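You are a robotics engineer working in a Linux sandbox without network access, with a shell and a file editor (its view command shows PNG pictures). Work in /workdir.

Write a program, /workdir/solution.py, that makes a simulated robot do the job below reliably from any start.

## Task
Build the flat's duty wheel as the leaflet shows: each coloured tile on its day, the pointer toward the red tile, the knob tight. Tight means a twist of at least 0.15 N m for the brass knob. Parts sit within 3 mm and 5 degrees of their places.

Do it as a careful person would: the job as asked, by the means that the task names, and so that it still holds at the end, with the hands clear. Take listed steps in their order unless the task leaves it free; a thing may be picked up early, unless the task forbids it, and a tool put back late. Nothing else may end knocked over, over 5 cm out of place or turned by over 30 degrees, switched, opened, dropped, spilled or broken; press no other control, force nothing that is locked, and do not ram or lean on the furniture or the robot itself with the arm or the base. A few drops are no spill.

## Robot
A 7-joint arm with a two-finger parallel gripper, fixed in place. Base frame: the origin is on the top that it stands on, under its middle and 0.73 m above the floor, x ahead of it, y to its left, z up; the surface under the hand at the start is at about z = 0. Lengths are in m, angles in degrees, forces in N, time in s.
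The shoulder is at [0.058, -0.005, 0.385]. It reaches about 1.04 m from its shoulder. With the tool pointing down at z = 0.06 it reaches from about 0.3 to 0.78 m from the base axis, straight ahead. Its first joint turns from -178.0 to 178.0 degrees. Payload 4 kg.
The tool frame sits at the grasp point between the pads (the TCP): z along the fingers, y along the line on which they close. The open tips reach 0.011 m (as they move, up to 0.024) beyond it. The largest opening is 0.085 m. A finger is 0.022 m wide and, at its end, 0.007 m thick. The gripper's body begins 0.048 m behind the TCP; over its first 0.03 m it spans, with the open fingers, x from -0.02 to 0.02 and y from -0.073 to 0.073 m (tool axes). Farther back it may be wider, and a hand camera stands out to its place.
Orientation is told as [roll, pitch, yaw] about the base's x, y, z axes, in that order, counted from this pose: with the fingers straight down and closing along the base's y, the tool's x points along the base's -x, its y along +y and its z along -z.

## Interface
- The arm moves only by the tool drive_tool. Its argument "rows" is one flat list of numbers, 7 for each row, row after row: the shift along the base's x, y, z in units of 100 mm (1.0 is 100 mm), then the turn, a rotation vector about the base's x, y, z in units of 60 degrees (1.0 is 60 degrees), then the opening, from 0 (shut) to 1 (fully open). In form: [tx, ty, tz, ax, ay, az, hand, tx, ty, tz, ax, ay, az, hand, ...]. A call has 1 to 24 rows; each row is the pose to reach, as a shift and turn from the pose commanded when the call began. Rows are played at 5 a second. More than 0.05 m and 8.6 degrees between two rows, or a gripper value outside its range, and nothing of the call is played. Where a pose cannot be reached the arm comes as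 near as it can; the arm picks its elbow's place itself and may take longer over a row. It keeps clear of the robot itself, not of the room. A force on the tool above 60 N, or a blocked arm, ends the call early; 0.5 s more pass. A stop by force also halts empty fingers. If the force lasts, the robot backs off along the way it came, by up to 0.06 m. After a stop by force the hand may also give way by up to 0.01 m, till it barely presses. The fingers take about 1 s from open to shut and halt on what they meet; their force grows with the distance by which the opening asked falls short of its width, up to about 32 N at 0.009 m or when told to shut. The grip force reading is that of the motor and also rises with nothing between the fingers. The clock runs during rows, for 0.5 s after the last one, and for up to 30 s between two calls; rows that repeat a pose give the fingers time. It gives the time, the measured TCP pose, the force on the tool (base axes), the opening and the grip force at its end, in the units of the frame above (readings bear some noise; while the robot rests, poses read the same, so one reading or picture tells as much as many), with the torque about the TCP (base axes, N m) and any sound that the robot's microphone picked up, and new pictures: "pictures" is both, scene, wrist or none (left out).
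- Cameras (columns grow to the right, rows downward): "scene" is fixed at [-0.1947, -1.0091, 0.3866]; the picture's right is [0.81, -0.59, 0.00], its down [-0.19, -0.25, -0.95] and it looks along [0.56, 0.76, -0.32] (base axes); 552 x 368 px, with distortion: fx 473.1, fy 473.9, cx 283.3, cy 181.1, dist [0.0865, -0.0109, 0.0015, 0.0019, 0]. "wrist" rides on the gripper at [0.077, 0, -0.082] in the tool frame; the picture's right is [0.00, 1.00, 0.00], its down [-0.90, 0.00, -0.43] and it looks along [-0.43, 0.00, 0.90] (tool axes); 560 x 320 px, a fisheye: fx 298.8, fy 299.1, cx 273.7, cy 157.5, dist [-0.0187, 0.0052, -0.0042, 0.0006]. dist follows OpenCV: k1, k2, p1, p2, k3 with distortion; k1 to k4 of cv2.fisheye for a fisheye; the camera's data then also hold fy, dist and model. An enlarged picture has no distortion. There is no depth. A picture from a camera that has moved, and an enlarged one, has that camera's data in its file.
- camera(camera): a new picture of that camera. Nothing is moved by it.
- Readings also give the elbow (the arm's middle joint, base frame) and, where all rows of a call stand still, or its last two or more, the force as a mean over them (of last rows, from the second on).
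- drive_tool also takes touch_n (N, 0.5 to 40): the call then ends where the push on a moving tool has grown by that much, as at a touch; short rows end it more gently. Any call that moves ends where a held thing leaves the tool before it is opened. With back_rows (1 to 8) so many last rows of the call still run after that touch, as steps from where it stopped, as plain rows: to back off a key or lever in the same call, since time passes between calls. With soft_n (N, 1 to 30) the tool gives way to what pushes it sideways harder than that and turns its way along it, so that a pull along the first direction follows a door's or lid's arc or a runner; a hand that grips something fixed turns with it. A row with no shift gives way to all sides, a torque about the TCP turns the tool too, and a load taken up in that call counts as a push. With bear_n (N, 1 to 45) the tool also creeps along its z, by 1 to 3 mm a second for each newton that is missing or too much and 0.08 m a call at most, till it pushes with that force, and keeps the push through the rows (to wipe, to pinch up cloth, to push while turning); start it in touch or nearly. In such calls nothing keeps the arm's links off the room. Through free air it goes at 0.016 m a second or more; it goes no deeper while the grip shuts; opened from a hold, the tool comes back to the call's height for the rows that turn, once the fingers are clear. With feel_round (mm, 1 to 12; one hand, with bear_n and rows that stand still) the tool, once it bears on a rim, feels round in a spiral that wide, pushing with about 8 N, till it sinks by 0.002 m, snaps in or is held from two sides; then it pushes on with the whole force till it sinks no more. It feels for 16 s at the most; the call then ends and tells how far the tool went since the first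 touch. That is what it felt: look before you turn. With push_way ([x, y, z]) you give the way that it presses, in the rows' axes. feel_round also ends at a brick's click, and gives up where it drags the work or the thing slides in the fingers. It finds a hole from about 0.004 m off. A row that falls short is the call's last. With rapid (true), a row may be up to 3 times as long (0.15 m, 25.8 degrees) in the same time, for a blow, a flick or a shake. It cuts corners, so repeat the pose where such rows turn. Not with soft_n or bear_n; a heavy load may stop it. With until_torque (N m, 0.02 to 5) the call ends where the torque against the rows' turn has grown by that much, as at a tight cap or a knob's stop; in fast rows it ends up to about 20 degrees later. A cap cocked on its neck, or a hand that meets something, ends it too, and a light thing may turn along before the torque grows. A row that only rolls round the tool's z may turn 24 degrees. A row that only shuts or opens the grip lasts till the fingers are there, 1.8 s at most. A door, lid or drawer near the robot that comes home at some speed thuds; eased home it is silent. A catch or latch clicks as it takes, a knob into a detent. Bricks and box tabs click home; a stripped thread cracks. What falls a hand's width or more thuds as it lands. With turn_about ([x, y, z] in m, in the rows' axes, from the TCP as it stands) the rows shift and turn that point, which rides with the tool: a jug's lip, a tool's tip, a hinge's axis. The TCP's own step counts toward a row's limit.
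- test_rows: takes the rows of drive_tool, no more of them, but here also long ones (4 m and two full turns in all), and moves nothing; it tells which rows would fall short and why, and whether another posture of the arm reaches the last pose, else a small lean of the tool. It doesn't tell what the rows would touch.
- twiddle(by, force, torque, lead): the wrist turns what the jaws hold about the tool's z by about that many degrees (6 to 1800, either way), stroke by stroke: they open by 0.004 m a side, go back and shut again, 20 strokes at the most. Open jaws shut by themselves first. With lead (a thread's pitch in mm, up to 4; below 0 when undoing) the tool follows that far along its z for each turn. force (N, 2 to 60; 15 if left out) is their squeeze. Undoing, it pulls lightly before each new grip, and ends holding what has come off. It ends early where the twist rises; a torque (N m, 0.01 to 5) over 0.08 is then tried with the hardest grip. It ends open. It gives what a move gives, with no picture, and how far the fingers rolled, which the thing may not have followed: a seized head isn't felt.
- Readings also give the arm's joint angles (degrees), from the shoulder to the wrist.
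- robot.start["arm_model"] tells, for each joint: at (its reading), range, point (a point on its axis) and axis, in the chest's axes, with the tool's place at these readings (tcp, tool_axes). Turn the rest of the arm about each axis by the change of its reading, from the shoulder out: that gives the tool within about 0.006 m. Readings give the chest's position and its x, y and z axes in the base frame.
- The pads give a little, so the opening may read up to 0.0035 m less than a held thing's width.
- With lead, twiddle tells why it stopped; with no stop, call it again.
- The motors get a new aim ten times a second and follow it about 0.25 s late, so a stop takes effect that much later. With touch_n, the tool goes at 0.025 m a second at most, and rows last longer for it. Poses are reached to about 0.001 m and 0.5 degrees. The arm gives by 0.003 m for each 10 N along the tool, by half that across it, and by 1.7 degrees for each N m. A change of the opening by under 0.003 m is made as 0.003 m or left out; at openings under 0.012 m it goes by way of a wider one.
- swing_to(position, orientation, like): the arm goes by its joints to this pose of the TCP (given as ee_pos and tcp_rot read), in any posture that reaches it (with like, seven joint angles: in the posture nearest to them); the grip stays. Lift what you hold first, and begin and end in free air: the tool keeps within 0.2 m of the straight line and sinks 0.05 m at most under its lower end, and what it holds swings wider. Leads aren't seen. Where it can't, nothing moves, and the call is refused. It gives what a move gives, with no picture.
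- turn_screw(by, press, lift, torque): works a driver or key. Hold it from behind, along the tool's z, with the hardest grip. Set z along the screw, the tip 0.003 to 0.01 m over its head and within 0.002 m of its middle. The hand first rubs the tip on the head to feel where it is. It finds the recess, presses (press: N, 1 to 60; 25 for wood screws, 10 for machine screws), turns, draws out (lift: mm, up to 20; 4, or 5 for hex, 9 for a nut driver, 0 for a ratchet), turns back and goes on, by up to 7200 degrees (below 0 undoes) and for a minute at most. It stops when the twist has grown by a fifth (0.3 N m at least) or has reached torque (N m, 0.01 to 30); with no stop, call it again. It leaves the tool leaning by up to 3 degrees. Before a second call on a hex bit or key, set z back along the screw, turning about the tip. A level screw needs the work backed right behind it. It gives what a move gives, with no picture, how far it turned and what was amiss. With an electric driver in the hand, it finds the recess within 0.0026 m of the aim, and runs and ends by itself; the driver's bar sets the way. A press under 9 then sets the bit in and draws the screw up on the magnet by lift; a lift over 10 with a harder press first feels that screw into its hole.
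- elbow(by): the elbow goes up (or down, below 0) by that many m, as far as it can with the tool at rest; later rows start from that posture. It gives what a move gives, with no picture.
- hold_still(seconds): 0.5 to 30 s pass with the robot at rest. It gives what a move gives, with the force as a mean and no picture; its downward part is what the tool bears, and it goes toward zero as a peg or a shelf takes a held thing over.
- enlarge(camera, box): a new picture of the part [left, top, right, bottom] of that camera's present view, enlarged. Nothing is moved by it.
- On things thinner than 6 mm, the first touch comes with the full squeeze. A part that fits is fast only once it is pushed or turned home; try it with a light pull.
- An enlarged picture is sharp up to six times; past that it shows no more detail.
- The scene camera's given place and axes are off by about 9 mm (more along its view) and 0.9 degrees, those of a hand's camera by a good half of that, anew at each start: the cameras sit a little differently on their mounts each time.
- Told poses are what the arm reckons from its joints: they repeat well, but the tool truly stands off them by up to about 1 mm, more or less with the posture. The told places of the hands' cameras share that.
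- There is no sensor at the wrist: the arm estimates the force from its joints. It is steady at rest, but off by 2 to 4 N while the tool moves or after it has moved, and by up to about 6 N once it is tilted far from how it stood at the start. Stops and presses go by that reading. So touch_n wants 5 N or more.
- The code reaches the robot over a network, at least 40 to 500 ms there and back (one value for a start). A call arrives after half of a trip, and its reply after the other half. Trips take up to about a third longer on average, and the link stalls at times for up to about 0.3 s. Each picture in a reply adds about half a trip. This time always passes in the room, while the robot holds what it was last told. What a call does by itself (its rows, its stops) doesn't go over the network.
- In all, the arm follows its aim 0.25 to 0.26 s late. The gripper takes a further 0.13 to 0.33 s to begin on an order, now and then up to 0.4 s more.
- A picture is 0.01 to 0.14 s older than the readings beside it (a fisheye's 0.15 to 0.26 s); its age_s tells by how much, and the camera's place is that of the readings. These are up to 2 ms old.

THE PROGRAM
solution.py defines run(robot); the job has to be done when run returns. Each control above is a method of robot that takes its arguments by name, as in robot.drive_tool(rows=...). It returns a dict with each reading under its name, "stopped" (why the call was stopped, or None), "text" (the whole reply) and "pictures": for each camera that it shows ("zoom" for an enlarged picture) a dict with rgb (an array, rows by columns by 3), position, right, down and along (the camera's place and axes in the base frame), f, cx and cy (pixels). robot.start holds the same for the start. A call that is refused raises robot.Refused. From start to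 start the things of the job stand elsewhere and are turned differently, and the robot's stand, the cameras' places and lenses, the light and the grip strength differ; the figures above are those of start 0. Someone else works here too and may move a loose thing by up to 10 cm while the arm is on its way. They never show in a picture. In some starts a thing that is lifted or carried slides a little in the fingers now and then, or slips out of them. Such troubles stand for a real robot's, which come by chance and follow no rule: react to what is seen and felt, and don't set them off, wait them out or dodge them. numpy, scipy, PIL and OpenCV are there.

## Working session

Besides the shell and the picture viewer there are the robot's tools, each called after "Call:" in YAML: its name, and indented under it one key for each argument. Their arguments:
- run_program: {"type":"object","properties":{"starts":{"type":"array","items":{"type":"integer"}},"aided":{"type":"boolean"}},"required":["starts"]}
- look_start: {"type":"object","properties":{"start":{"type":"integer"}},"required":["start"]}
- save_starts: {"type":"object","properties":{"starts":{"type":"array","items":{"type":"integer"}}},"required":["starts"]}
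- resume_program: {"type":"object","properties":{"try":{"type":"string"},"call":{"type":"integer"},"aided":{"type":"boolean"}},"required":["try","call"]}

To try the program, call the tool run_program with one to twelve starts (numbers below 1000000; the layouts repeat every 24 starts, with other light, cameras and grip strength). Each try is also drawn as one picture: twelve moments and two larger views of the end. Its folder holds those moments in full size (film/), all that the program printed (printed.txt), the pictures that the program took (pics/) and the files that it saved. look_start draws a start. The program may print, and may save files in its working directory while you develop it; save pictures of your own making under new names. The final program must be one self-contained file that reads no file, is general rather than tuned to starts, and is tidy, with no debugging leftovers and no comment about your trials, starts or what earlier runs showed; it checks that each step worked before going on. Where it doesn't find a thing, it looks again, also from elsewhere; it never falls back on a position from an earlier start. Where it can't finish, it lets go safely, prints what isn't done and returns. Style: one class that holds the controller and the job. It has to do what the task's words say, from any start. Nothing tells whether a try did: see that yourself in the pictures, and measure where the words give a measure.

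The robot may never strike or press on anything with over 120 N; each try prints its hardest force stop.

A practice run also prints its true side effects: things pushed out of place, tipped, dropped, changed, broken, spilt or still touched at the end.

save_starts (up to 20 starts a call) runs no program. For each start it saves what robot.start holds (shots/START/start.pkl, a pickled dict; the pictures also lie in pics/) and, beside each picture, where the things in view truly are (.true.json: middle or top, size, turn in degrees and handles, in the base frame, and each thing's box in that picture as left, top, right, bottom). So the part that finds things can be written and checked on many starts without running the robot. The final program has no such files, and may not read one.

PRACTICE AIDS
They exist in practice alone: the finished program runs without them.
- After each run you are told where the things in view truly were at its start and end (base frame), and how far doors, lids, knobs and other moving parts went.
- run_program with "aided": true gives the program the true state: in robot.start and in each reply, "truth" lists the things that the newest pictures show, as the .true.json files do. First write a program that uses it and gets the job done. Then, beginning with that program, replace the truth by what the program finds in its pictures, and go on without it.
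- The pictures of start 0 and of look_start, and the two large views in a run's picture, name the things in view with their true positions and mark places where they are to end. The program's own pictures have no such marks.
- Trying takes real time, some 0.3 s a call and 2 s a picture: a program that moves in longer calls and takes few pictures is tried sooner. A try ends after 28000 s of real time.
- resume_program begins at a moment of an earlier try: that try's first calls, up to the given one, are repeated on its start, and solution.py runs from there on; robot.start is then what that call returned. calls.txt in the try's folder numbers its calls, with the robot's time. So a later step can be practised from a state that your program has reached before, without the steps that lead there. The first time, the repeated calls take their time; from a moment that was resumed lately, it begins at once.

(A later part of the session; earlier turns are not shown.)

```bash
cd /workdir; ls; cat build.sh
```

```text
__pycache__
build.sh
cal0.pkl
cal0.py
cal1.py
crit.py
dbg.py
devlib.py
drop.py
e1.py
e2.py
ed.py
ex1.py
ex2.py
gauge.py
gauge_sum.py
lay.py
lg.sh
m1.png
m2.png
m_scene.png
m_wrist.png
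meas.py
mont.py
mounts.pkl
off.py
p1.py
p1_v1.py
p1_v2.py
p1_v3.py
p1_v3b.py
p1_v4a.py
p1_v4c.py
p1_v4d.py
p1_v4e.py
p1_v5.py
p1_v6.py
p1_v7.py
p1_v8.py
p2.py
p2_v1.py
p2_v2.py
p2_v3.py
p2_v3b.py
p2_v4a.py
p2_v4c.py
p2_v4d.py
p2_v4e.py
p2_v5.py
p2_v6.py
p2_v7.py
p2_v8.py
pics
ramp.py
res114.py
res119.py
res85.py
res85b.py
res85c.py
runs
shots
show.py
solution.py
solution_v5.py
solution_v6.py
solution_v8.py
start0
summ.py
t1.py
t10.py
t11.py
t12.py
t13.py
t14.py
t15.py
t16.py
t17.py
t18.py
t19.py
t2.py
t20.py
t21.py
t22.py
t3.py
t4.py
t5.py
t6.py
t7.py
t8.py
t9.py
tab.py
topple.py
#!/bin/bash
cd /workdir; if [ "$1" = final ]; then cat p1.py p2.py > solution.py; else cat p1.py p2.py dbg.py $1 > solution.py; fi; python3 -c "import solution"
```

```bash
cd /workdir; wc -l solution.py p1.py p2.py; cat p2.py
```

```text
  1304 solution.py
   492 p1.py
   812 p2.py
  2608 total


# ---------------------------------------------------------------- the arm

# The hand's frame sits at the TCP, with z up the hand and x toward the camera.
SHOULDER, WRIST, WIDEST = np.array([0.06, 0.0, 0.385]), np.array([0, 0, 0.3095]), 0.085
PEDESTAL = [block((-0.2, 0.125), (-0.125, 0.215), (0.075, 0.11)), prism(arc(0.12, 24), 0, 0.012),
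            prism(arc(0.085, 16), 0, 0.075), prism(arc(0.055, 12, centre=SHOULDER[:2]), 0.11, 0.45)]
TABLE = block((-2, 2), (-2, 2), (-1, 0))
HAND_BODY = np.vstack([shell(solid, 0.012) for solid in (
    block((-0.02, 0.02), (-0.073, 0.073), (0.048, 0.11)), block((-0.06, 0.105), (-0.035, 0.035), (0.08, 0.14)),
    block((0, 0.085), (-0.052, 0.052), (0.14, 0.2)), prism(arc(0.047, 12), 0.09, 0.36))])


def fingertip(opening):
    """How far the fingers reach beyond the TCP."""
    return np.sqrt(0.0571 ** 2 - (opening / 2 - 0.0049) ** 2) - 0.032


def fingers(opening):
    tip, inner = -fingertip(opening), opening / 2
    pieces = (0.011, 0.0075, 0, 0.038), (0.0135, 0.016, 0.012, 0.038), (0.0195, 0.028, 0.038, 0.07)
    return [block((-half, half), (side * inner, side * (inner + thick)), (tip + low, tip + high))
            for side in (1, -1) for half, thick, low, high in pieces]


@lru_cache
def hand_points(opening):
    return np.vstack([HAND_BODY] + [shell(solid, 0.004 if solid.low < 0 else 0.01) for solid in fingers(opening)])


def azimuth(point):
    return bearing(point[:2] - SHOULDER[:2])


def twist(hand):
    """How far the camera is turned away from the arm's outward direction: about the last joint's angle."""
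    return wrap(bearing(level(hand)[:, 0]) - azimuth(hand[:3, 3]))


def in_reach(hand):
    wrist = place(hand, WRIST) - SHOULDER
    return np.hypot(wrist[0], wrist[1]) > 0.25 and np.linalg.norm(wrist) < 0.71 and slant(hand) < 62


def route(start, goal, last_joint, stride):
    """The poses of a way that sweeps round the shoulder and leaves the wrist unwound."""
    def coordinates(hand):
        way = azimuth(hand[:3, 3])
        lean = rotation_vector(tipped(slant(hand), bearing(hand[:2, 2]) - way))
        return np.r_[np.linalg.norm(hand[:2, 3] - SHOULDER[:2]), hand[2, 3], way, lean[:2], twist(hand)]

    def pose(radius, z, way, roll, pitch, turn):
        return shift(*SHOULDER[:2]) @ spin(z=way) @ shift(radius, 0, z) @ spin(roll, pitch) @ spin(z=turn)

    first, last = coordinates(start), coordinates(goal)
    first[5] = last_joint + wrap(first[5] - last_joint)
    if abs(wrap(last[5] - first[5])) < 15:
        last[5] = first[5] + wrap(last[5] - first[5])
    probes = [pose(*values) for values in np.linspace(first, last, 11)]
    steps = np.array([apart(a, b) for a, b in zip(probes, probes[1:])]) / (stride, min(7.5, 400 * stride))
    return [pose(*values) for values in np.linspace(first, last, int(10 * steps.max()) + 2)[1:]]


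def clear(points, hands, obstacles):
    """Whether points that ride with the hand keep their margin from all obstacles at these poses."""
    for hand in hands:
        cloud = place(hand, points)
        for pose, solid, margin in obstacles:
            low = cloud[cloud[:, 2] < solid_top(pose, solid) + margin]
            if len(low) and gap(low, pose, solid) < margin:
                return False
    return True


def solid_top(pose, solid):
    return (solid.outline @ pose[2, :2]).max() + max(solid.low * pose[2, 2], solid.high * pose[2, 2]) + pose[2, 3]


# ---------------------------------------------------------------- the job

ORDER = (*COLOURS, "collar", "pointer", "knob")
HOVER, TRAVEL_HEIGHT, STICK_HEIGHT = 0.075, 0.11, 0.01
THREAD_PITCH, THREAD_LENGTH = 0.00125, 0.0075

# The knob is first left slack by so many degrees; it counts as tight at this mean twist (0.15 N m are asked).
# Fingers that slip round it also sink on it, and are let sink so far. The pointer may end so many degrees off.
SLACK, TIGHT, SINK, ASKEW = 40, 0.2, 0.004, 3.5

# How far a fit may go along and about a thing's own axes.
LYING = (0.005, 0.005, 0.005, 5, 5, 5)
HELD = (0.004, 0.001, 0.003, 2, 5, 1)
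UNTILTED = (0.004, 0.004, 0.002, 0.1, 0.1, 3)
SEATED = (0.0005, 0.0005, 0.003, 0.3, 0.3, 3)
STANDING = (0.005, 0.005, 0.0005, 0.15, 0.15, 3)
UNCALIBRATED = (0.01, 0.01, 0.01, 1, 1, 3)

# Where a part that catches on its pins or on the stud is tried, from where they were seen.
ASIDES = [(0, 0), *arc(0.001, 6)[[0, 3, 1, 4, 2, 5]], *arc(0.0019, 9)]

# Where to look for parts, from the wheel's middle: toward Monday and to its left.
SPOTS = ((-0.03, 0), (0, 0.27), (0, -0.27), (-0.17, 0.02), (-0.12, -0.36), (-0.1, 0.25), (0.12, 0.42), (0.12, -0.4),
         (-0.25, -0.15), (0.2, 0.15), (0.2, -0.15))


class WheelBuilder:
    def __init__(self, robot):
        self.robot = robot
        self.note(robot.start)
        self.jaws = WIDEST
        self.lens = make_view(robot.start["pictures"]["wrist"], np.eye(4))
        self.camera = inverse(self.hand) @ self.lens.told
        self.mount = np.eye(4)
        self.wheel = self.mat = self.leaflet = self.sticks = None
        self.loose = {}  # the poses of the parts that lie about
        self.seated = []  # the parts that are on the wheel
        self.held = self.grip = self.origin = None  # the part in the hand, its pose there, and where it lay
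        self.missed = []  # the poses of the hand at grasps that came to nothing

    # ------------------------------------------------------------ moving

    def note(self, reading, aim=None):
        """Takes in a reading. The arm lands a little off each time, so its aim is only drawn toward it."""
        self.reading = reading
        self.hand = shift(*reading["ee_pos"])
        self.hand[:3, :3] = Rotation.from_euler("xyz", reading["tcp_rot"], degrees=True).as_matrix() * [-1, -1, 1]
        self.aim = self.hand if aim is None else aim @ nudge(0.3 * numbers(inverse(aim) @ self.hand))

    def route_to(self, goal, stride, start=None):
        return route(self.aim if start is None else start, goal, self.reading["joint angles"][6], stride)

    def play(self, poses, **options):
        """Drives through poses; tells whether the hand got to the last one unhindered."""
        for first in range(0, len(poses), 22):
            batch = poses[first:first + 22]
            rows = [[*(pose - self.aim)[:3, 3] / 0.1, *rotation_vector(pose @ inverse(self.aim)) / 60,
                     self.jaws / WIDEST] for pose in batch]
            self.note(self.robot.drive_tool(rows=np.ravel(rows).tolist(), **options), batch[-1])
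            if self.reading["stopped"] or not close(self.hand, batch[-1], 0.008, 4):
                self.note(self.reading)
                return False
        return True

    def move(self, goal, stride=0.02, **options):
        return self.play(self.route_to(goal, stride) + [goal], **options)

    def rise_to(self, height):
        self.move(shift(z=max(0.0, height - self.aim[2, 3])) @ self.aim, 0.04)

    def riders(self):
        """Points of the hand and of what it holds, in the hand's frame."""
        if not self.held:
            return hand_points(self.jaws)
        thing = SHAPES[self.held]
        return np.vstack([hand_points(thing.width), place(self.grip, thing.edges[:, :3])])

    def skimming(self, hand):
        """A pose of the hand, raised or lowered till it and its part just clear whatever may be under them."""
        cloud = place(hand, self.riders())
        hub = 0.07 if "pointer" in self.seated else 0.015
        stud, tiles = self.wheel[2, 3] + np.array([STUD_HEIGHT, TILE.height])
        ground = MAT_HEIGHT + (KNOB.height if self.loose else STICK_HEIGHT)
        tops = np.interp(np.linalg.norm(cloud[:, :2] - self.wheel[:2, 3], axis=1),
                         [hub, hub + 0.025, 0.135, 0.175], [stud, tiles, tiles, ground])
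        return shift(z=(tops - cloud[:, 2]).max() + 0.007) @ hand

    def unwind(self):
        """Rises clear of everything and swings into the posture in which the wrist has its full range."""
        self.rise_to(0.4)
        way = azimuth(self.hand[:3, 3])
        spot = place(shift(*SHOULDER[:2]) @ spin(z=way), [0.38, 0, 0.4])
        self.note(self.robot.swing_to(position=spot.tolist(), orientation=[0, 0, wrap(way + 180)],
                                      like=[way, 20, 0, 85, 0, 75, 0]))

    def travel(self, goal):
        """Goes to a pose, from a better posture if a joint runs out on the way; tells whether it got there."""
        bend, last_joint = self.reading["joint angles"][5:]
        if not self.held and abs(bend) > 25 and abs(wrap(last_joint - twist(self.hand))) > 90:
            self.unwind()
        poses = self.way_to(goal)
        if not poses or self.play(poses):
            return bool(poses)
        if self.reading["stopped"]:
            return False
        self.unwind()
        poses = self.way_to(goal)
        return bool(poses) and self.play(poses)

    def way_to(self, goal):
        """A way over the top of the parts, and higher where the leaflet or the pedestal is near; or None."""
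        points, start = self.riders(), self.aim
        for margin, extra in product((0.012, 0.003), (0, 0.04, 0.1, 0.2)):
            if self.held:
                way = [shift(z=extra) @ self.skimming(pose) for pose in [start] + self.route_to(goal, 0.02)]
            else:
                high = max(TRAVEL_HEIGHT, min(start[2, 3], goal[2, 3])) + extra
                way = [end @ shift(z=max(0.0, high - end[2, 3]) / end[2, 2]) for end in (start, goal)]
            corners = [start, *way, goal]
            poses = [pose for a, b in zip(corners, corners[1:]) if not close(a, b, 0.002, 0.5)
                     for pose in self.route_to(b, 0.03 if self.held else 0.044, a)]
            if clear(points, poses, self.furniture(margin)):
                return poses + [goal]
        return None

    def set_jaws(self, opening):
        self.jaws = min(opening, WIDEST)
        self.play([self.aim] * 2)

    def back_off(self, distance=HOVER):
        self.move(self.aim @ shift(z=distance))

    def holding(self):
        return abs(self.reading["opening"] - SHAPES[self.held].width) < 0.004

    # ------------------------------------------------------------ what is where

    def furniture(self, margin):
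        things = [(np.eye(4), solid, margin) for solid in PEDESTAL]
        return things + ([] if self.leaflet is None else [(self.leaflet, LEAFLET, margin)])

    def parts(self, without=None):
        """The solids of the parts, wherever they are, with their poses."""
        poses = {**self.loose, **{name: self.wheel @ SEATS[name] for name in self.seated}}
        if self.held:
            poses[self.held] = self.hand @ self.grip
        return [(pose, solid) for name, pose in poses.items() if name != without for solid in SHAPES[name].solids]

    def obstacles(self, without, margin=0.01):
        things = self.parts(without) + [(self.wheel, solid) for solid in (DISC, HANGER, STUD)]
        things += [(self.wheel @ shift(*pin), PIN) for pins in PINS.values() for pin in pins]
        ground = [(np.eye(4), TABLE, 0.001), (self.mat, MAT, 0.001)]
        return [(pose, solid, 0.002) for pose, solid in things] + ground + self.furniture(margin)

    # ------------------------------------------------------------ looking

    def look(self, target=None, radius=1.0):
        """A picture of the wrist camera: the whole one, or the part round a point enlarged."""
        if target is None:
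            picture = self.robot.camera(camera="wrist")["pictures"]["wrist"]
        else:
            self.lens.pose = self.hand @ self.camera @ self.mount
            size = np.array(self.lens.rgb.shape[1::-1])
            half = int(np.clip(radius * self.lens.focal[0] / np.linalg.norm(target - self.lens.pose[:3, 3]),
                               size.min() / 7, size.min() / 2))
            middle = np.clip(project(self.lens, target), half, size - half).astype(int)
            picture = self.robot.enlarge(camera="wrist", box=[*(middle - half).tolist(), *(middle + half).tolist()])
            picture = picture["pictures"]["zoom"]
        view = make_view(picture, self.mount)
        view.fixed = [(self.hand, solid) for solid in fingers(self.reading["opening"])]
        view.blockers = view.fixed = view.fixed + [thing[:2] for thing in self.furniture(0)]
        return view

    def look_from(self, target, distance, turn=0, off=8, roll=0):
        """Aims the camera at a point from so far, turned from outward, and as near as it can to off from plumb."""
        for angle in sorted(range(-25, 56, 3), key=lambda angle: abs(angle - off)):
            camera = (shift(*target) @ spin(z=azimuth(target) + turn) @ spin(y=angle) @ spin(x=roll)
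                      @ shift(z=distance) @ spin(z=-90) @ spin(x=180))
            hand = camera @ inverse(self.camera)
            if in_reach(hand):
                self.jaws = WIDEST
                return self.travel(hand)
        return False

    def fit_wheel(self, view, yaws, reach, freedom=STANDING):
        view.blockers = view.fixed + self.parts()
        return locate(view, wheel_shape(self.seated), [self.wheel @ spin(z=yaw) for yaw in yaws], reach, freedom, 7)

    def fit_part(self, view, name, guesses, reach, freedom, **options):
        view.blockers = view.fixed + self.parts(without=name)
        return locate(view, SHAPES[name], guesses, reach, freedom, **options)

    def fit_loose(self, view, name, guesses, reach, **options):
        """A fit of a part that lies about; it scores less where its colour or its place speaks against it."""
        thing = SHAPES[name]
        score, pose = self.fit_part(view, name, guesses, reach, LYING, **options)
        if (name_of(view, thing, pose) != name or not self.in_sight(view, thing, pose)
                or gap([place(pose, thing.middle)], self.wheel, DISC) < 0):
            return 0.0, pose
        return score - 0.1 * (gap(place(pose, thing.edges[:, :3]), self.mat, MAT) < -0.006), pose

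    def fit_any_way(self, view, name, spot, reach):
        """The best fit of a part round a spot: flat, leaning or toppled, on the mat or on the wheel."""
        thing, eye, fits = SHAPES[name], view.pose[:3, 3], []
        middles = [eye + (spot - eye) * (eye[2] - z) / (eye[2] - spot[2]) for z in (0.022, 0.047)]
        for tilt in thing.tilts:
            count = 1 + int(np.sin(np.radians(tilt)) * (59 if thing.round else 16))
            guesses = [shift(*middle) @ tipped(tilt, 360 * way / count) @ spin(z=yaw) @ shift(*-thing.middle)
                       for middle, way, yaw in product(middles, range(count), [0] if thing.round else range(0, 360, 8))]
            score, pose = self.fit_loose(view, name, guesses, reach, tries=8, bias=0, colour=name)
            fits.append((score - 0.002 * min(25, slant(pose)), pose))
        return max(fits, key=lambda fit: fit[0])

    def find_wheel(self):
        """Looks for the wheel from high up, then for its Monday from near."""
        height = MAT_HEIGHT + WHEEL_HEIGHT
< truncated lines 300-501 >
...p = self.hunt(name, near, reach, turn) and self.close_in(name)
            if grasp:
                return grasp
        raise RuntimeError(f"the {name} was not found where the fingers can take it")

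    def take(self, name):
        """Grips a part and lifts it; tells whether the hand holds it."""
        hand, grip, self.jaws = self.approach(name)
        if not (self.move(hand @ shift(z=0.03), 0.012) and self.move(hand, 0.005, touch_n=8)):
            self.missed.append(hand)
            self.back_off()
            return False
        self.set_jaws(SHAPES[name].width - 0.012)
        self.held, self.grip, self.origin = name, grip, self.loose.pop(name)
        if not self.holding():
            self.missed.append(hand)
        elif not self.move(self.skimming(self.aim), 0.005, touch_n=8) and self.holding():
            self.missed.append(hand)  # it is caught on something
            self.move(hand, 0.005, touch_n=8)
            self.let_go()
            return False
        return self.keeps_hold()

    def keeps_hold(self):
        """Whether the part is still in the hand; if not, it is looked for below."""
        if self.holding():
            return True
        name = self.held
        self.let_go()
        self.hunt(name, self.loose[name][:3, 3], 0.045)
        return False

    def let_go(self):
        """Opens a little and backs away from the part."""
        pose = self.hand @ self.grip
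        self.set_jaws(max(self.reading["opening"], SHAPES[self.held].width) + 0.008)
        self.loose[self.held], self.held = pose, None
        self.back_off()

    def check_grip(self, view):
        """Notes how a picture shows the part to sit in the fingers; tells whether it is seen there."""
        thing, known = SHAPES[self.held], self.hand @ self.grip
        pivot = self.hand @ shift(z=-0.015)
        guesses = [pivot @ spin(y=pitch) @ inverse(pivot) @ known for pitch in (0, -8, 8, -18, 18)]
        score, pose = self.fit_part(view, self.held, guesses, 0.01, HELD)
        if score < 0.45:
            return False
        if slant(inverse(known) @ pose) < thing.doubt:
            pose = refine(view, thing, shift(*(pose - known)[:3, 3]) @ known, UNTILTED)[1]
        self.grip = inverse(self.hand) @ pose
        return True

    def set_aside(self, room=0.19):
        """Sets the held part down on the mat, so far from the stud: upright if the hand can lean that far."""
        thing, centre = SHAPES[self.held], self.wheel[:3, 3]
        taken = [pose[:3, 3] for pose in (*self.loose.values(), self.sticks) if pose is not None]
        spots = [place(self.mat, [x, y, -WHEEL_HEIGHT])
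                 for x, y in product(np.arange(-0.1, 0.11, 0.025), np.arange(-0.36, 0.37, 0.03))]
        spots = [spot for spot in spots
                 if 0.32 < np.linalg.norm((spot - SHOULDER)[:2]) < 0.6 and np.linalg.norm(spot - centre) > room
                 and all(np.linalg.norm(spot - other) > 0.11 for other in taken)]
        spots = sorted(spots, key=lambda spot: np.linalg.norm(spot - self.hand[:3, 3]))[:12]
        sides = [shift(z=thing.width / 2) @ spin(y=turn) @ shift(*-thing.middle) for turn in (90, -90) if thing.round]
        hands = []
        for rest, spot in product([np.eye(4)] + sides, spots):
            # With the jaws closing toward the arm, and a top that points away from the wheel, it is easy to take again.
            poses = [shift(*spot) @ spin(z=azimuth(spot) + yaw) @ rest for yaw in (90, -90, 60, -60, 120, -120, 0)]
            hands += [pose @ inverse(self.grip) for pose in poses if pose[:2, 2] @ (spot - centre)[:2] >= 0]
        points, obstacles = hand_points(thing.width + 0.008), self.obstacles(self.held)
        hand = next((hand for hand in hands if in_reach(hand) and abs(twist(hand)) < 150
                     and clear(points, [hand, hand @ shift(z=HOVER)], obstacles)), self.origin @ inverse(self.grip))
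        self.travel(self.skimming(hand))
        if self.keeps_hold():
            self.move(shift(z=-0.012) @ hand, 0.003, touch_n=6)
            self.let_go()

    # ------------------------------------------------------------ fitting parts

    def over_seat(self, seat, height):
        """The hand's pose that holds its part so far over a seat; the knob is held plumb, to be turned."""
        goal = self.wheel @ shift(z=height) @ seat
        hand = goal @ inverse(self.grip)
        if self.held == "knob":
            hand = shift(*(goal - level(hand) @ self.grip)[:3, 3]) @ level(hand)
        return hand

    def is_cocked(self):
        """Whether the held part sits too crooked in the fingers to be fitted so."""
        return slant(self.grip) > (3 if self.held == "knob" else 30)

    def height_over(self, seat):
        return (inverse(self.wheel @ seat) @ self.hand @ self.grip)[2, 3]

    def line_up(self, seat, height):
        """Brings the held part so far over its seat; tells whether picture and aim agree there."""
        self.travel(self.over_seat(seat, height))
        for _ in range(5):
            if not self.keeps_hold():
                return False
            view = self.look(place(self.hand, [0, 0, -0.02]))
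            if not (self.check_grip(view) and self.follow_wheel(view, 0.02)) or self.is_cocked():
                return False
            if close(self.aim, self.over_seat(seat, height), 0.0015, 1.5):
                return True
            self.move(self.over_seat(seat, height), 0.012)
        return False

    def push_home(self):
        """Lowers the held part onto its seat; where it catches, it is raised and tried a little aside."""
        seat = self.seat(self.held, self.grip)
        entry = (PIN_HEIGHT if self.held in COLOURS else STUD_HEIGHT) - seat[2, 3]
        home = THREAD_LENGTH if self.held == "knob" else 0.0
        for _ in range(2):
            if not self.line_up(seat, entry + 0.007):
                return False
            height, centre, asides = entry + 0.002, np.zeros(2), list(ASIDES)
            while asides:
                aside = centre + asides.pop(0)
                self.move(shift(*aside) @ self.over_seat(seat, height + 0.002))
                unhindered = self.move(shift(*aside) @ self.over_seat(seat, home - 0.008), 0.002, touch_n=6)
                if not self.keeps_hold() or unhindered:
                    return False
                before, height = height, self.height_over(seat)
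                if height < home + min(0.004, (entry - home) / 2):
                    self.wheel = shift(z=(height - home) / 2 if self.held in COLOURS else 0) @ self.wheel
                    return True
                if height < before - 0.004:
                    centre, asides = aside, list(ASIDES[1:])
            self.move(self.over_seat(seat, entry + 0.007), 0.005)
        return False

    def sits_right(self, name):
        """Whether a new picture shows a part down on its seat and turned as it should be."""
        thing = SHAPES[name]
        view = self.look(place(self.wheel @ SEATS[name], thing.middle))
        self.follow_wheel(view, 0.008)
        seat = self.wheel @ SEATS[name]
        score, pose = self.fit_part(view, name, [seat], 0.004, SEATED)
        sight = place(seat, thing.middle) - view.pose[:3, 3]
        off = place(pose, thing.middle) - place(seat, thing.middle)
        across = np.linalg.norm(np.cross(off, sight)) / np.linalg.norm(sight)
        return (score > 0.5 and across < 0.0022 and np.linalg.norm(off) < 0.007
                and (thing.round or abs(bearing((inverse(seat) @ pose)[:, 0])) < 3))

    def confirm(self, name):
        """Whether a part is seen to sit right, from here or else from farther up."""
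        if self.sits_right(name):
            return True
        self.find_wheel()
        return self.sits_right(name)

    def run_down(self):
        """Twiddles the knob down to just before it bears on the pointer; tells whether it turned that far."""
        left = 360 * THREAD_LENGTH / THREAD_PITCH - SLACK
        for _ in range(6):
            self.note(self.robot.twiddle(by=min(left, 720), force=15, torque=0.3, lead=1000 * THREAD_PITCH))
            self.jaws = self.reading["opening"]
            left -= self.reading["fingers rolled"]
            if left < 6:
                break
        return left < 360

    def fit(self, name):
        """Puts one part on the wheel."""
        self.missed = []
        for _ in range(12):
            if not self.take(name):
                continue
            if not self.is_cocked() and self.push_home():
                jammed = name == "knob" and not self.run_down()
                self.let_go()
                if jammed:
                    raise RuntimeError("the knob jammed before it was down")
                if self.confirm(name):
                    del self.loose[name]
                    self.seated.append(name)
                    return
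            elif self.held and self.is_cocked():
                self.set_aside()
            elif self.held:
                self.set_aside(room=0.27)  # the wheel may not be where it was
                self.find_wheel()
        raise RuntimeError(f"the {name} would not go on")

    # ------------------------------------------------------------ clamping the pointer

    def grip_on_hub(self, thing, seats):
        """Grips a part that is on the stud, at the handiest of some poses on the wheel."""
        holds = [seat @ shift(z=thing.band[0] + fingertip(thing.width)) for seat in seats]
        for _ in range(3):
            hold = min(holds, key=lambda hold: abs(twist(self.wheel @ hold)) + 1000 * (not in_reach(self.wheel @ hold)))
            self.jaws = thing.width + 0.016
            hovering = self.travel(self.wheel @ hold @ shift(z=HOVER))
            if hovering and self.follow_wheel(self.look(self.wheel[:3, 3]), 0.02):
                hand = self.wheel @ hold
                if self.move(hand @ shift(z=0.03), 0.012) and self.move(hand, 0.005, touch_n=8):
                    self.set_jaws(thing.width - 0.012)
                    if abs(self.reading["opening"] - thing.width) < 0.004:
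                        return
                self.leave_hub(thing)
            self.find_wheel()
        raise RuntimeError("the fingers get no grip at the hub, so the pointer is not clamped")

    def leave_hub(self, thing):
        self.set_jaws(thing.width + 0.016)
        self.back_off()

    def grip_knob(self):
        """Grips the knob on the stud and gives the hand's height."""
        self.grip_on_hub(KNOB, [SEATS["knob"] @ spin(z=yaw) for yaw in range(0, 360, 10)])
        return self.hand[2, 3]

    def turn_knob(self, step):
        """Turns the gripped knob and gives the twist; it presses the loose wheel down, which would else turn along."""
        self.play([self.aim @ spin(z=-step)] * 2, bear_n=7)
        return self.reading["torque"][2]

    def tighten(self):
        """Turns the slack knob in small steps; tells whether the twist, averaged against its noise, has risen."""
        twists, tight = [], False
        for _ in range(6):
            top = self.grip_knob()
            for _ in range(45):
                twists.append(self.turn_knob(2))
                tight = len(twists) > 15 and np.mean(twists[-6:]) - np.median(twists[:12]) > TIGHT
                if tight or self.hand[2, 3] < top - SINK:
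                    break
            self.leave_hub(KNOB)
            if tight:
                break
        return tight

    def slacken(self):
        """Turns the knob back till it runs freely; one that is too tight for the fingers gives only bit by bit."""
        for _ in range(15):
            top = self.grip_knob()
            for _ in range(35):
                self.turn_knob(-2)
                if self.hand[2, 3] < top - SINK:
                    break
            free = self.hand[2, 3] > top - SINK / 2
            self.leave_hub(KNOB)
            if free:
                return
        raise RuntimeError("the knob cannot be slackened to set the pointer")

    def pointer_angle(self):
        """How far a new picture shows the pointer to be turned from the red tile."""
        for _ in range(3):
            view = self.look(place(self.wheel, [0, 0, COLLAR.height]))
            if self.follow_wheel(view, 0.008):
                fits = [self.fit_part(view, "pointer", [self.wheel @ spin(z=yaw) @ SEATS["pointer"]], 0.004, SEATED)
                        for yaw in range(0, 360, 4)]
                score, pose = max(fits, key=lambda fit: fit[0])
                if score > 0.5:
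                    return bearing((inverse(self.wheel) @ pose)[:, 0])
            self.find_wheel()
        raise RuntimeError("the pointer is not seen on the hub")

    def set_pointer(self):
        """Turns the pointer toward the red tile if it is off; tells whether it is there, and stops if it is clamped."""
        angle = self.pointer_angle()
        for _ in range(4):
            if abs(angle) < 2:
                break
            front = spin(z=angle) @ shift(0.026, 0, COLLAR.height)
            self.grip_on_hub(POINTER, [front, front @ spin(z=180)])
            turns = [*np.linspace(0, -angle, int(abs(angle) / 3) + 2), -angle]
            self.play([self.wheel @ spin(z=turn) @ inverse(self.wheel) @ self.aim for turn in turns], touch_n=12)
            self.leave_hub(POINTER)
            before, angle = angle, self.pointer_angle()
            if abs(angle - before) < abs(before) / 4:
                break
        return abs(angle) < ASKEW

    def clamp_pointer(self):
        """Tightens the knob with the pointer toward the red tile; where that fails, it begins anew from slack."""
        for attempt in range(5):
            if attempt:
                self.slacken()
            if self.set_pointer() and self.tighten() and abs(self.pointer_angle()) < ASKEW:
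                return
        raise RuntimeError("the knob is not sure to be tight with the pointer toward the red tile")

    # ------------------------------------------------------------ the whole job

    def build(self):
        self.rise_to(0.36)
        for swing in (0, 20, -20, 10):
            self.find_wheel()
            if self.calibrate(swing):
                break
        else:
            raise RuntimeError("the views of the wheel do not agree")
        self.find_surroundings()
        for spot in self.spots()[:5]:
            if len(self.loose) < len(ORDER):
                self.survey(spot)
        self.sticks = self.loose.get("pointer")
        for name in ORDER:
            self.fit(name)
        self.clamp_pointer()

    def run(self):
        try:
            self.build()
        except (RuntimeError, self.robot.Refused) as trouble:
            left = [name for name in ORDER if name not in self.seated]
            print(f"Not finished: {trouble}. Parts still to be fitted: {', '.join(left) or 'none'}.")
            if self.held:
                self.set_aside()
        self.rise_to(0.22)


def run(robot):
    WheelBuilder(robot).run()
```

```bash
cd /workdir; ls runs | tail -20; cat gauge.py; cat gauge_sum.py; cat dbg.py; cat ramp.py; cat crit.py
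```

```text
046_start119
047_start119
048_start119
049_start125
049_start126
049_start127
049_start128
049_start129
049_start130
049_start131
049_start132
049_start133
049_start134
049_start135
049_start136
050_start128
051_start133
052_start132
053_start129
054_start135

def run(robot):
    r = robot.hold_still(seconds=.5); r['pictures'] = robot.camera(camera='wrist')['pictures']; robot.start = r
    b = WheelBuilder(robot)
    def truth():
        T = {}
        for cam in ('scene', 'wrist'):
            T.update({t['name'][-4:]: t for t in robot.camera(camera=cam)['truth']})
            if 'knob' in T and 'base' in T: return T
    def rel():
        T = truth(); return T['knob']['yaw'] - T['base']['yaw']
    T = truth(); y0 = T['knob']['yaw'] - T['base']['yaw']
    spot = np.array([*T['knob']['centre'][:2], .0875])
    goal = shift(*spot) @ spin(z=azimuth(spot))
    def grip():
        b.jaws = .048; b.move(goal @ shift(z=.03), .03); b.move(goal, .005, touch_n=8); b.set_jaws(.02)
    for attempt in range(4):
        grip()
        for i in range(8):
            for k in range(4): b.turn_knob(-2)
            back = wrap(rel() - y0)
            if back > 28 or b.hand[2, 3] < .083: break
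        if back > 28 and b.hand[2, 3] > .085: break
        b.set_jaws(.048); b.back_off(.03)
    else:
        print('STUCK', back)
    for i in range(30):
        t = b.turn_knob(2); a = wrap(rel() - y0); print('GAUGE', a, t)
        if a <= -1 or b.hand[2, 3] < .082: break
    b.set_jaws(.048); b.back_off()
    print('END')
import sys,glob,numpy as np
for d in sorted(glob.glob('runs/0[5-9]*')):
    try: G=np.array([l.split()[1:] for l in open(d+'/log.txt') if l.startswith('GAUGE')],float)
    except OSError: continue
    if len(G)<5: print(d,'no data'); continue
    a,t=G.T; fits=[]
    for end in np.arange(-2,26,.5):
        rise=.037*np.clip(end-a,0,None); base=(t-rise).mean(); fits.append((np.std(t-rise-base),end,base))
    sd,end,base=min(fits)
    print(d[5:],'past end %.1f deg -> %.2f Nm (sd %.2f) | last'%(end,.037*end,sd),' '.join('%d:%.2f'%(x,y-base) for x,y in G[-7:]))


# ======== DEBUG TAIL ========
import pickle as _pk, time as _tm, os as _os
np.set_printoptions(precision=2, suppress=True, linewidth=200)
_LOG = []
_print = print
_OUT = []
def print(*a):
    _OUT.append(' '.join(str(x) for x in a)); open('log.txt', 'a').write(_OUT[-1] + '\n')
    if _OUT[-1].startswith(('END', 'Not fin')): _print(_OUT[-1])
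def _f(P): return f"[{P[0,3]*1e3:.1f} {P[1,3]*1e3:.1f} {P[2,3]*1e3:.1f} y{bearing(P[:,0]):.1f} t{slant(P):.1f}]"
def _wrap(nm, post):
    fn = getattr(WheelBuilder, nm)
    def w(self, *a, **k):
        r = fn(self, *a, **k); post(self, r, *a, **k); return r
    setattr(WheelBuilder, nm, w)
def _play(s, r, poses, **o):
    R = s.reading; d, a = apart(s.hand, poses[-1])
    print(f"    t{R['clock']:.0f} play n{len(poses)} {o or ''} {_f(s.hand)} err {d*1e3:.1f} {a:.1f} F{R['contact_force']} o{R['opening']} j7 {R['joint angles'][6]}", '' if r else 'STOP ' + str(R['stopped']))
_wrap('play', _play)
def _look(s, v, *a, **k):
    v.n = len(_LOG); _LOG.append(dict(rgb=v.rgb.astype(np.uint8), view={k: x for k, x in vars(v).items() if k != 'rgb'}, fits=[], hand=s.hand, held=s.held, grip=s.grip, wheel=s.wheel, seated=list(s.seated)))
_wrap('look', _look)
def _fw(s, r, v, *a, **k):
    _LOG[v.n]['fits'].append(('wheel', r[0], r[1], v.blockers)); print(f"  #{v.n} wheel {r[0]:.2f} {_f(r[1])}")
_wrap('fit_wheel', _fw)
def _fp(s, r, v, name, *a, **k):
    _LOG[v.n]['fits'].append((name, r[0], r[1], v.blockers))
    print(f"  #{v.n} {name} {r[0]:.2f} {_f(r[1])} {name_of(v, SHAPES[name], r[1])}", ('inhand ' + _f(inverse(s.hand) @ r[1]) + ' was ' + _f(s.grip)) if s.held == name else '', 'seat ' + _f(inverse(s.wheel @ SEATS[name]) @ r[1]) if apart(s.wheel, r[1])[0] < 0.11 else '')
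_wrap('fit_part', _fp)
_wrap('survey', lambda s, r, *a, **k: print(f'  #{len(_LOG)-1} survey', {n: _f(p) for n, p in s.loose.items()}))
_wrap('calibrate', lambda s, r, *a: print('calibrate', r, s.mount[:3, 3] * 1e3, rotation_vector(s.mount), _f(s.wheel)))
_wrap('plan_grasp', lambda s, r, n, *a: print('  plan', n, r and (_f(r[0]), round(twist(r[0])), _f(r[1]), round(r[2], 3))))
for _n in ('take', 'push_home', 'sits_right', 'line_up', 'tighten', 'set_aside', 'find_wheel', 'fit', 'hunt'):
    _wrap(_n, lambda s, r, *a, _n=_n, **k: print(('!! ' if r is not None and not r else '') + _n, [x for x in a if isinstance(x, str)], r, f"t{s.reading['clock']:.0f}"))
_wrap('height_over', lambda s, r, *a: print(f'  height_over', s.held, 'off(hand)', (level(s.hand)[:3,:3].T @ (s.hand @ s.grip - s.wheel @ a[0])[:3,3])[:2]*1e3, f'{r*1e3:.1f}'))
def run(robot):
    tw = robot.twiddle
    b = WheelBuilder(robot)
    def twd(**k):
        r = tw(**k); print('  twiddle', k, r['stopped'], {q: r.get(q) for q in ('fingers rolled', 'strokes', 'ee_pos', 'tcp_rot', 'opening', 'clock', 'contact_force')}, [l for l in r['text'].split('\n') if 'sound' in l or 'heard' in l]); return r
    try: robot.twiddle = twd
    except Exception as e: print(e)
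    try: b.run()
    finally: _pk.dump(_LOG, open('log.pkl', 'wb')); print('END t', b.reading['clock'], 'seated', len(b.seated))
_wrap('check_grip', lambda s, r, *a: print('  grip', r, _f(s.grip)))


_wrap('push_clear', lambda s, r, n: print('!! push', n, r, _f(s.loose[n])))
_wrap('unwind', lambda s, r: print('!! unwind', s.reading['joint angles'], _f(s.hand)))
_note = WheelBuilder.note
def _capped(s, R, aim=None):
    if R['clock'] > 2600: raise SystemError('dev cap')
    _note(s, R, aim)
WheelBuilder.note = _capped
_wrap('pointer_angle', lambda s, r: print('!! pointer_angle' if abs(r) > 2 else 'pointer_angle', round(r, 1), f"t{s.reading['clock']:.0f}"))
_TW = []
def _tk(s, r, a):
    _TW.append(r); print(f"  turn_knob {a} T{r:.2f} F{s.reading['contact_force'][2]} z{s.hand[2,3]*1e3:.1f} y{bearing(s.hand[:,0]):.1f} o{s.reading['opening']} g{s.reading['grasp_force']}")
_wrap('turn_knob', _tk)
def _truth(s, *a):
    T = s.robot.camera(camera="scene").get('truth') or []
    print('TRUTH', [(t['name'][-4:], t['yaw']) for t in T if any(k in t['name'] for k in ('pointer', 'knob', 'base'))], f"t{s.reading['clock']:.0f}")
_wrap('run_down', _truth); _wrap('leave_hub', _truth)
for _n in ('set_pointer', 'slacken'):
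    _wrap(_n, lambda s, r, *a, _n=_n, **k: print(('!! ' if r is not None and not r else '') + _n, r, f"t{s.reading['clock']:.0f}"))
import sys,glob,re
for run in sys.argv[1:]:
  for d in sorted(glob.glob(f'runs/{run}_*'),key=lambda d:int(d.split('start')[1])):
    out=[];cur=[]
    for l in open(d+'/log.txt'):
        if l.startswith('  turn_knob'): cur.append(l.split())
        elif l.startswith('TRUTH'):
            if cur: out.append(f"<n{len(cur)} T "+' '.join(c[2][1:].replace('0.','.') for c in cur[-9:])+f" F{min(float(c[3][1:]) for c in cur):.0f}..{max(float(c[3][1:]) for c in cur):.0f} {cur[0][4]}>{cur[-1][4]} {cur[0][6]}>{cur[-1][6]} {cur[0][7]}>"); cur=[]
            out.append(re.sub(r"[\[\]',()]|\.0",'',l[6:].strip()))
        elif 'pointer_angle' in l: out.append('p'+l.split()[-2])
        elif l.startswith(('END','Not')): out.append(l.strip())
    print(d[5:],' | '.join(out))
import glob, numpy as np
for d in sorted(glob.glob('runs/040_*')):
    T=[float(l.split()[2][1:]) for l in open(d+'/log.txt') if l.startswith('  turn_knob 2')]
    print(d[5:], 'sd first 13: %.3f'%np.std(T[:13],ddof=1), 'lag1 %.2f'%np.corrcoef(T[:12],T[1:13])[0,1], ' '.join('%.2f'%t for t in T[:22]))
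rng=np.random.default_rng(0)
def sim(crit,sd,limit,first,k=.037,N=20000):
    loose=miss=0; peak=[]
    for _ in range(N):
        end=first+rng.uniform(-4,9)
        true=np.clip((np.arange(1,61)-end)*2*k,0,limit)
        T=true+rng.normal(0,sd,60)
        for n in range(1,int(end+limit/2/k+9)):
            if crit(T[:n]):
                loose+=true[n-1]<.16; peak.append(true[n-1]); break
        else: miss+=1
    return 'loose %.2f%% miss %.1f%% twist %.2f..%.2f'%(100*loose/N,100*miss/N,*(np.percentile(peak,[1,99]) if peak else (0,0)))
C={'v6':(lambda t:len(t)>10 and t[-3:].mean()-np.median(t[:9])>.3,15),
   'w6 .2':(lambda t:len(t)>15 and t[-6:].mean()-t[:12].mean()>.2,20),
   'w5 .22':(lambda t:len(t)>15 and t[-5:].mean()-t[:12].mean()>.22,20),
   'w7 .2':(lambda t:len(t)>15 and t[-7:].mean()-t[:12].mean()>.2,20),
   'w3|w8':(lambda t:len(t)>15 and (t[-3:].mean()-t[:12].mean()>.3 or t[-8:].mean()-t[:12].mean()>.19),20)}
for name,(c,first) in C.items():
    for sd,limit in ((.03,.25),(.1,.25),(.1,.7),(.13,.7)):
        print(name,sd,limit,sim(c,sd,limit,first,N=6000))
```

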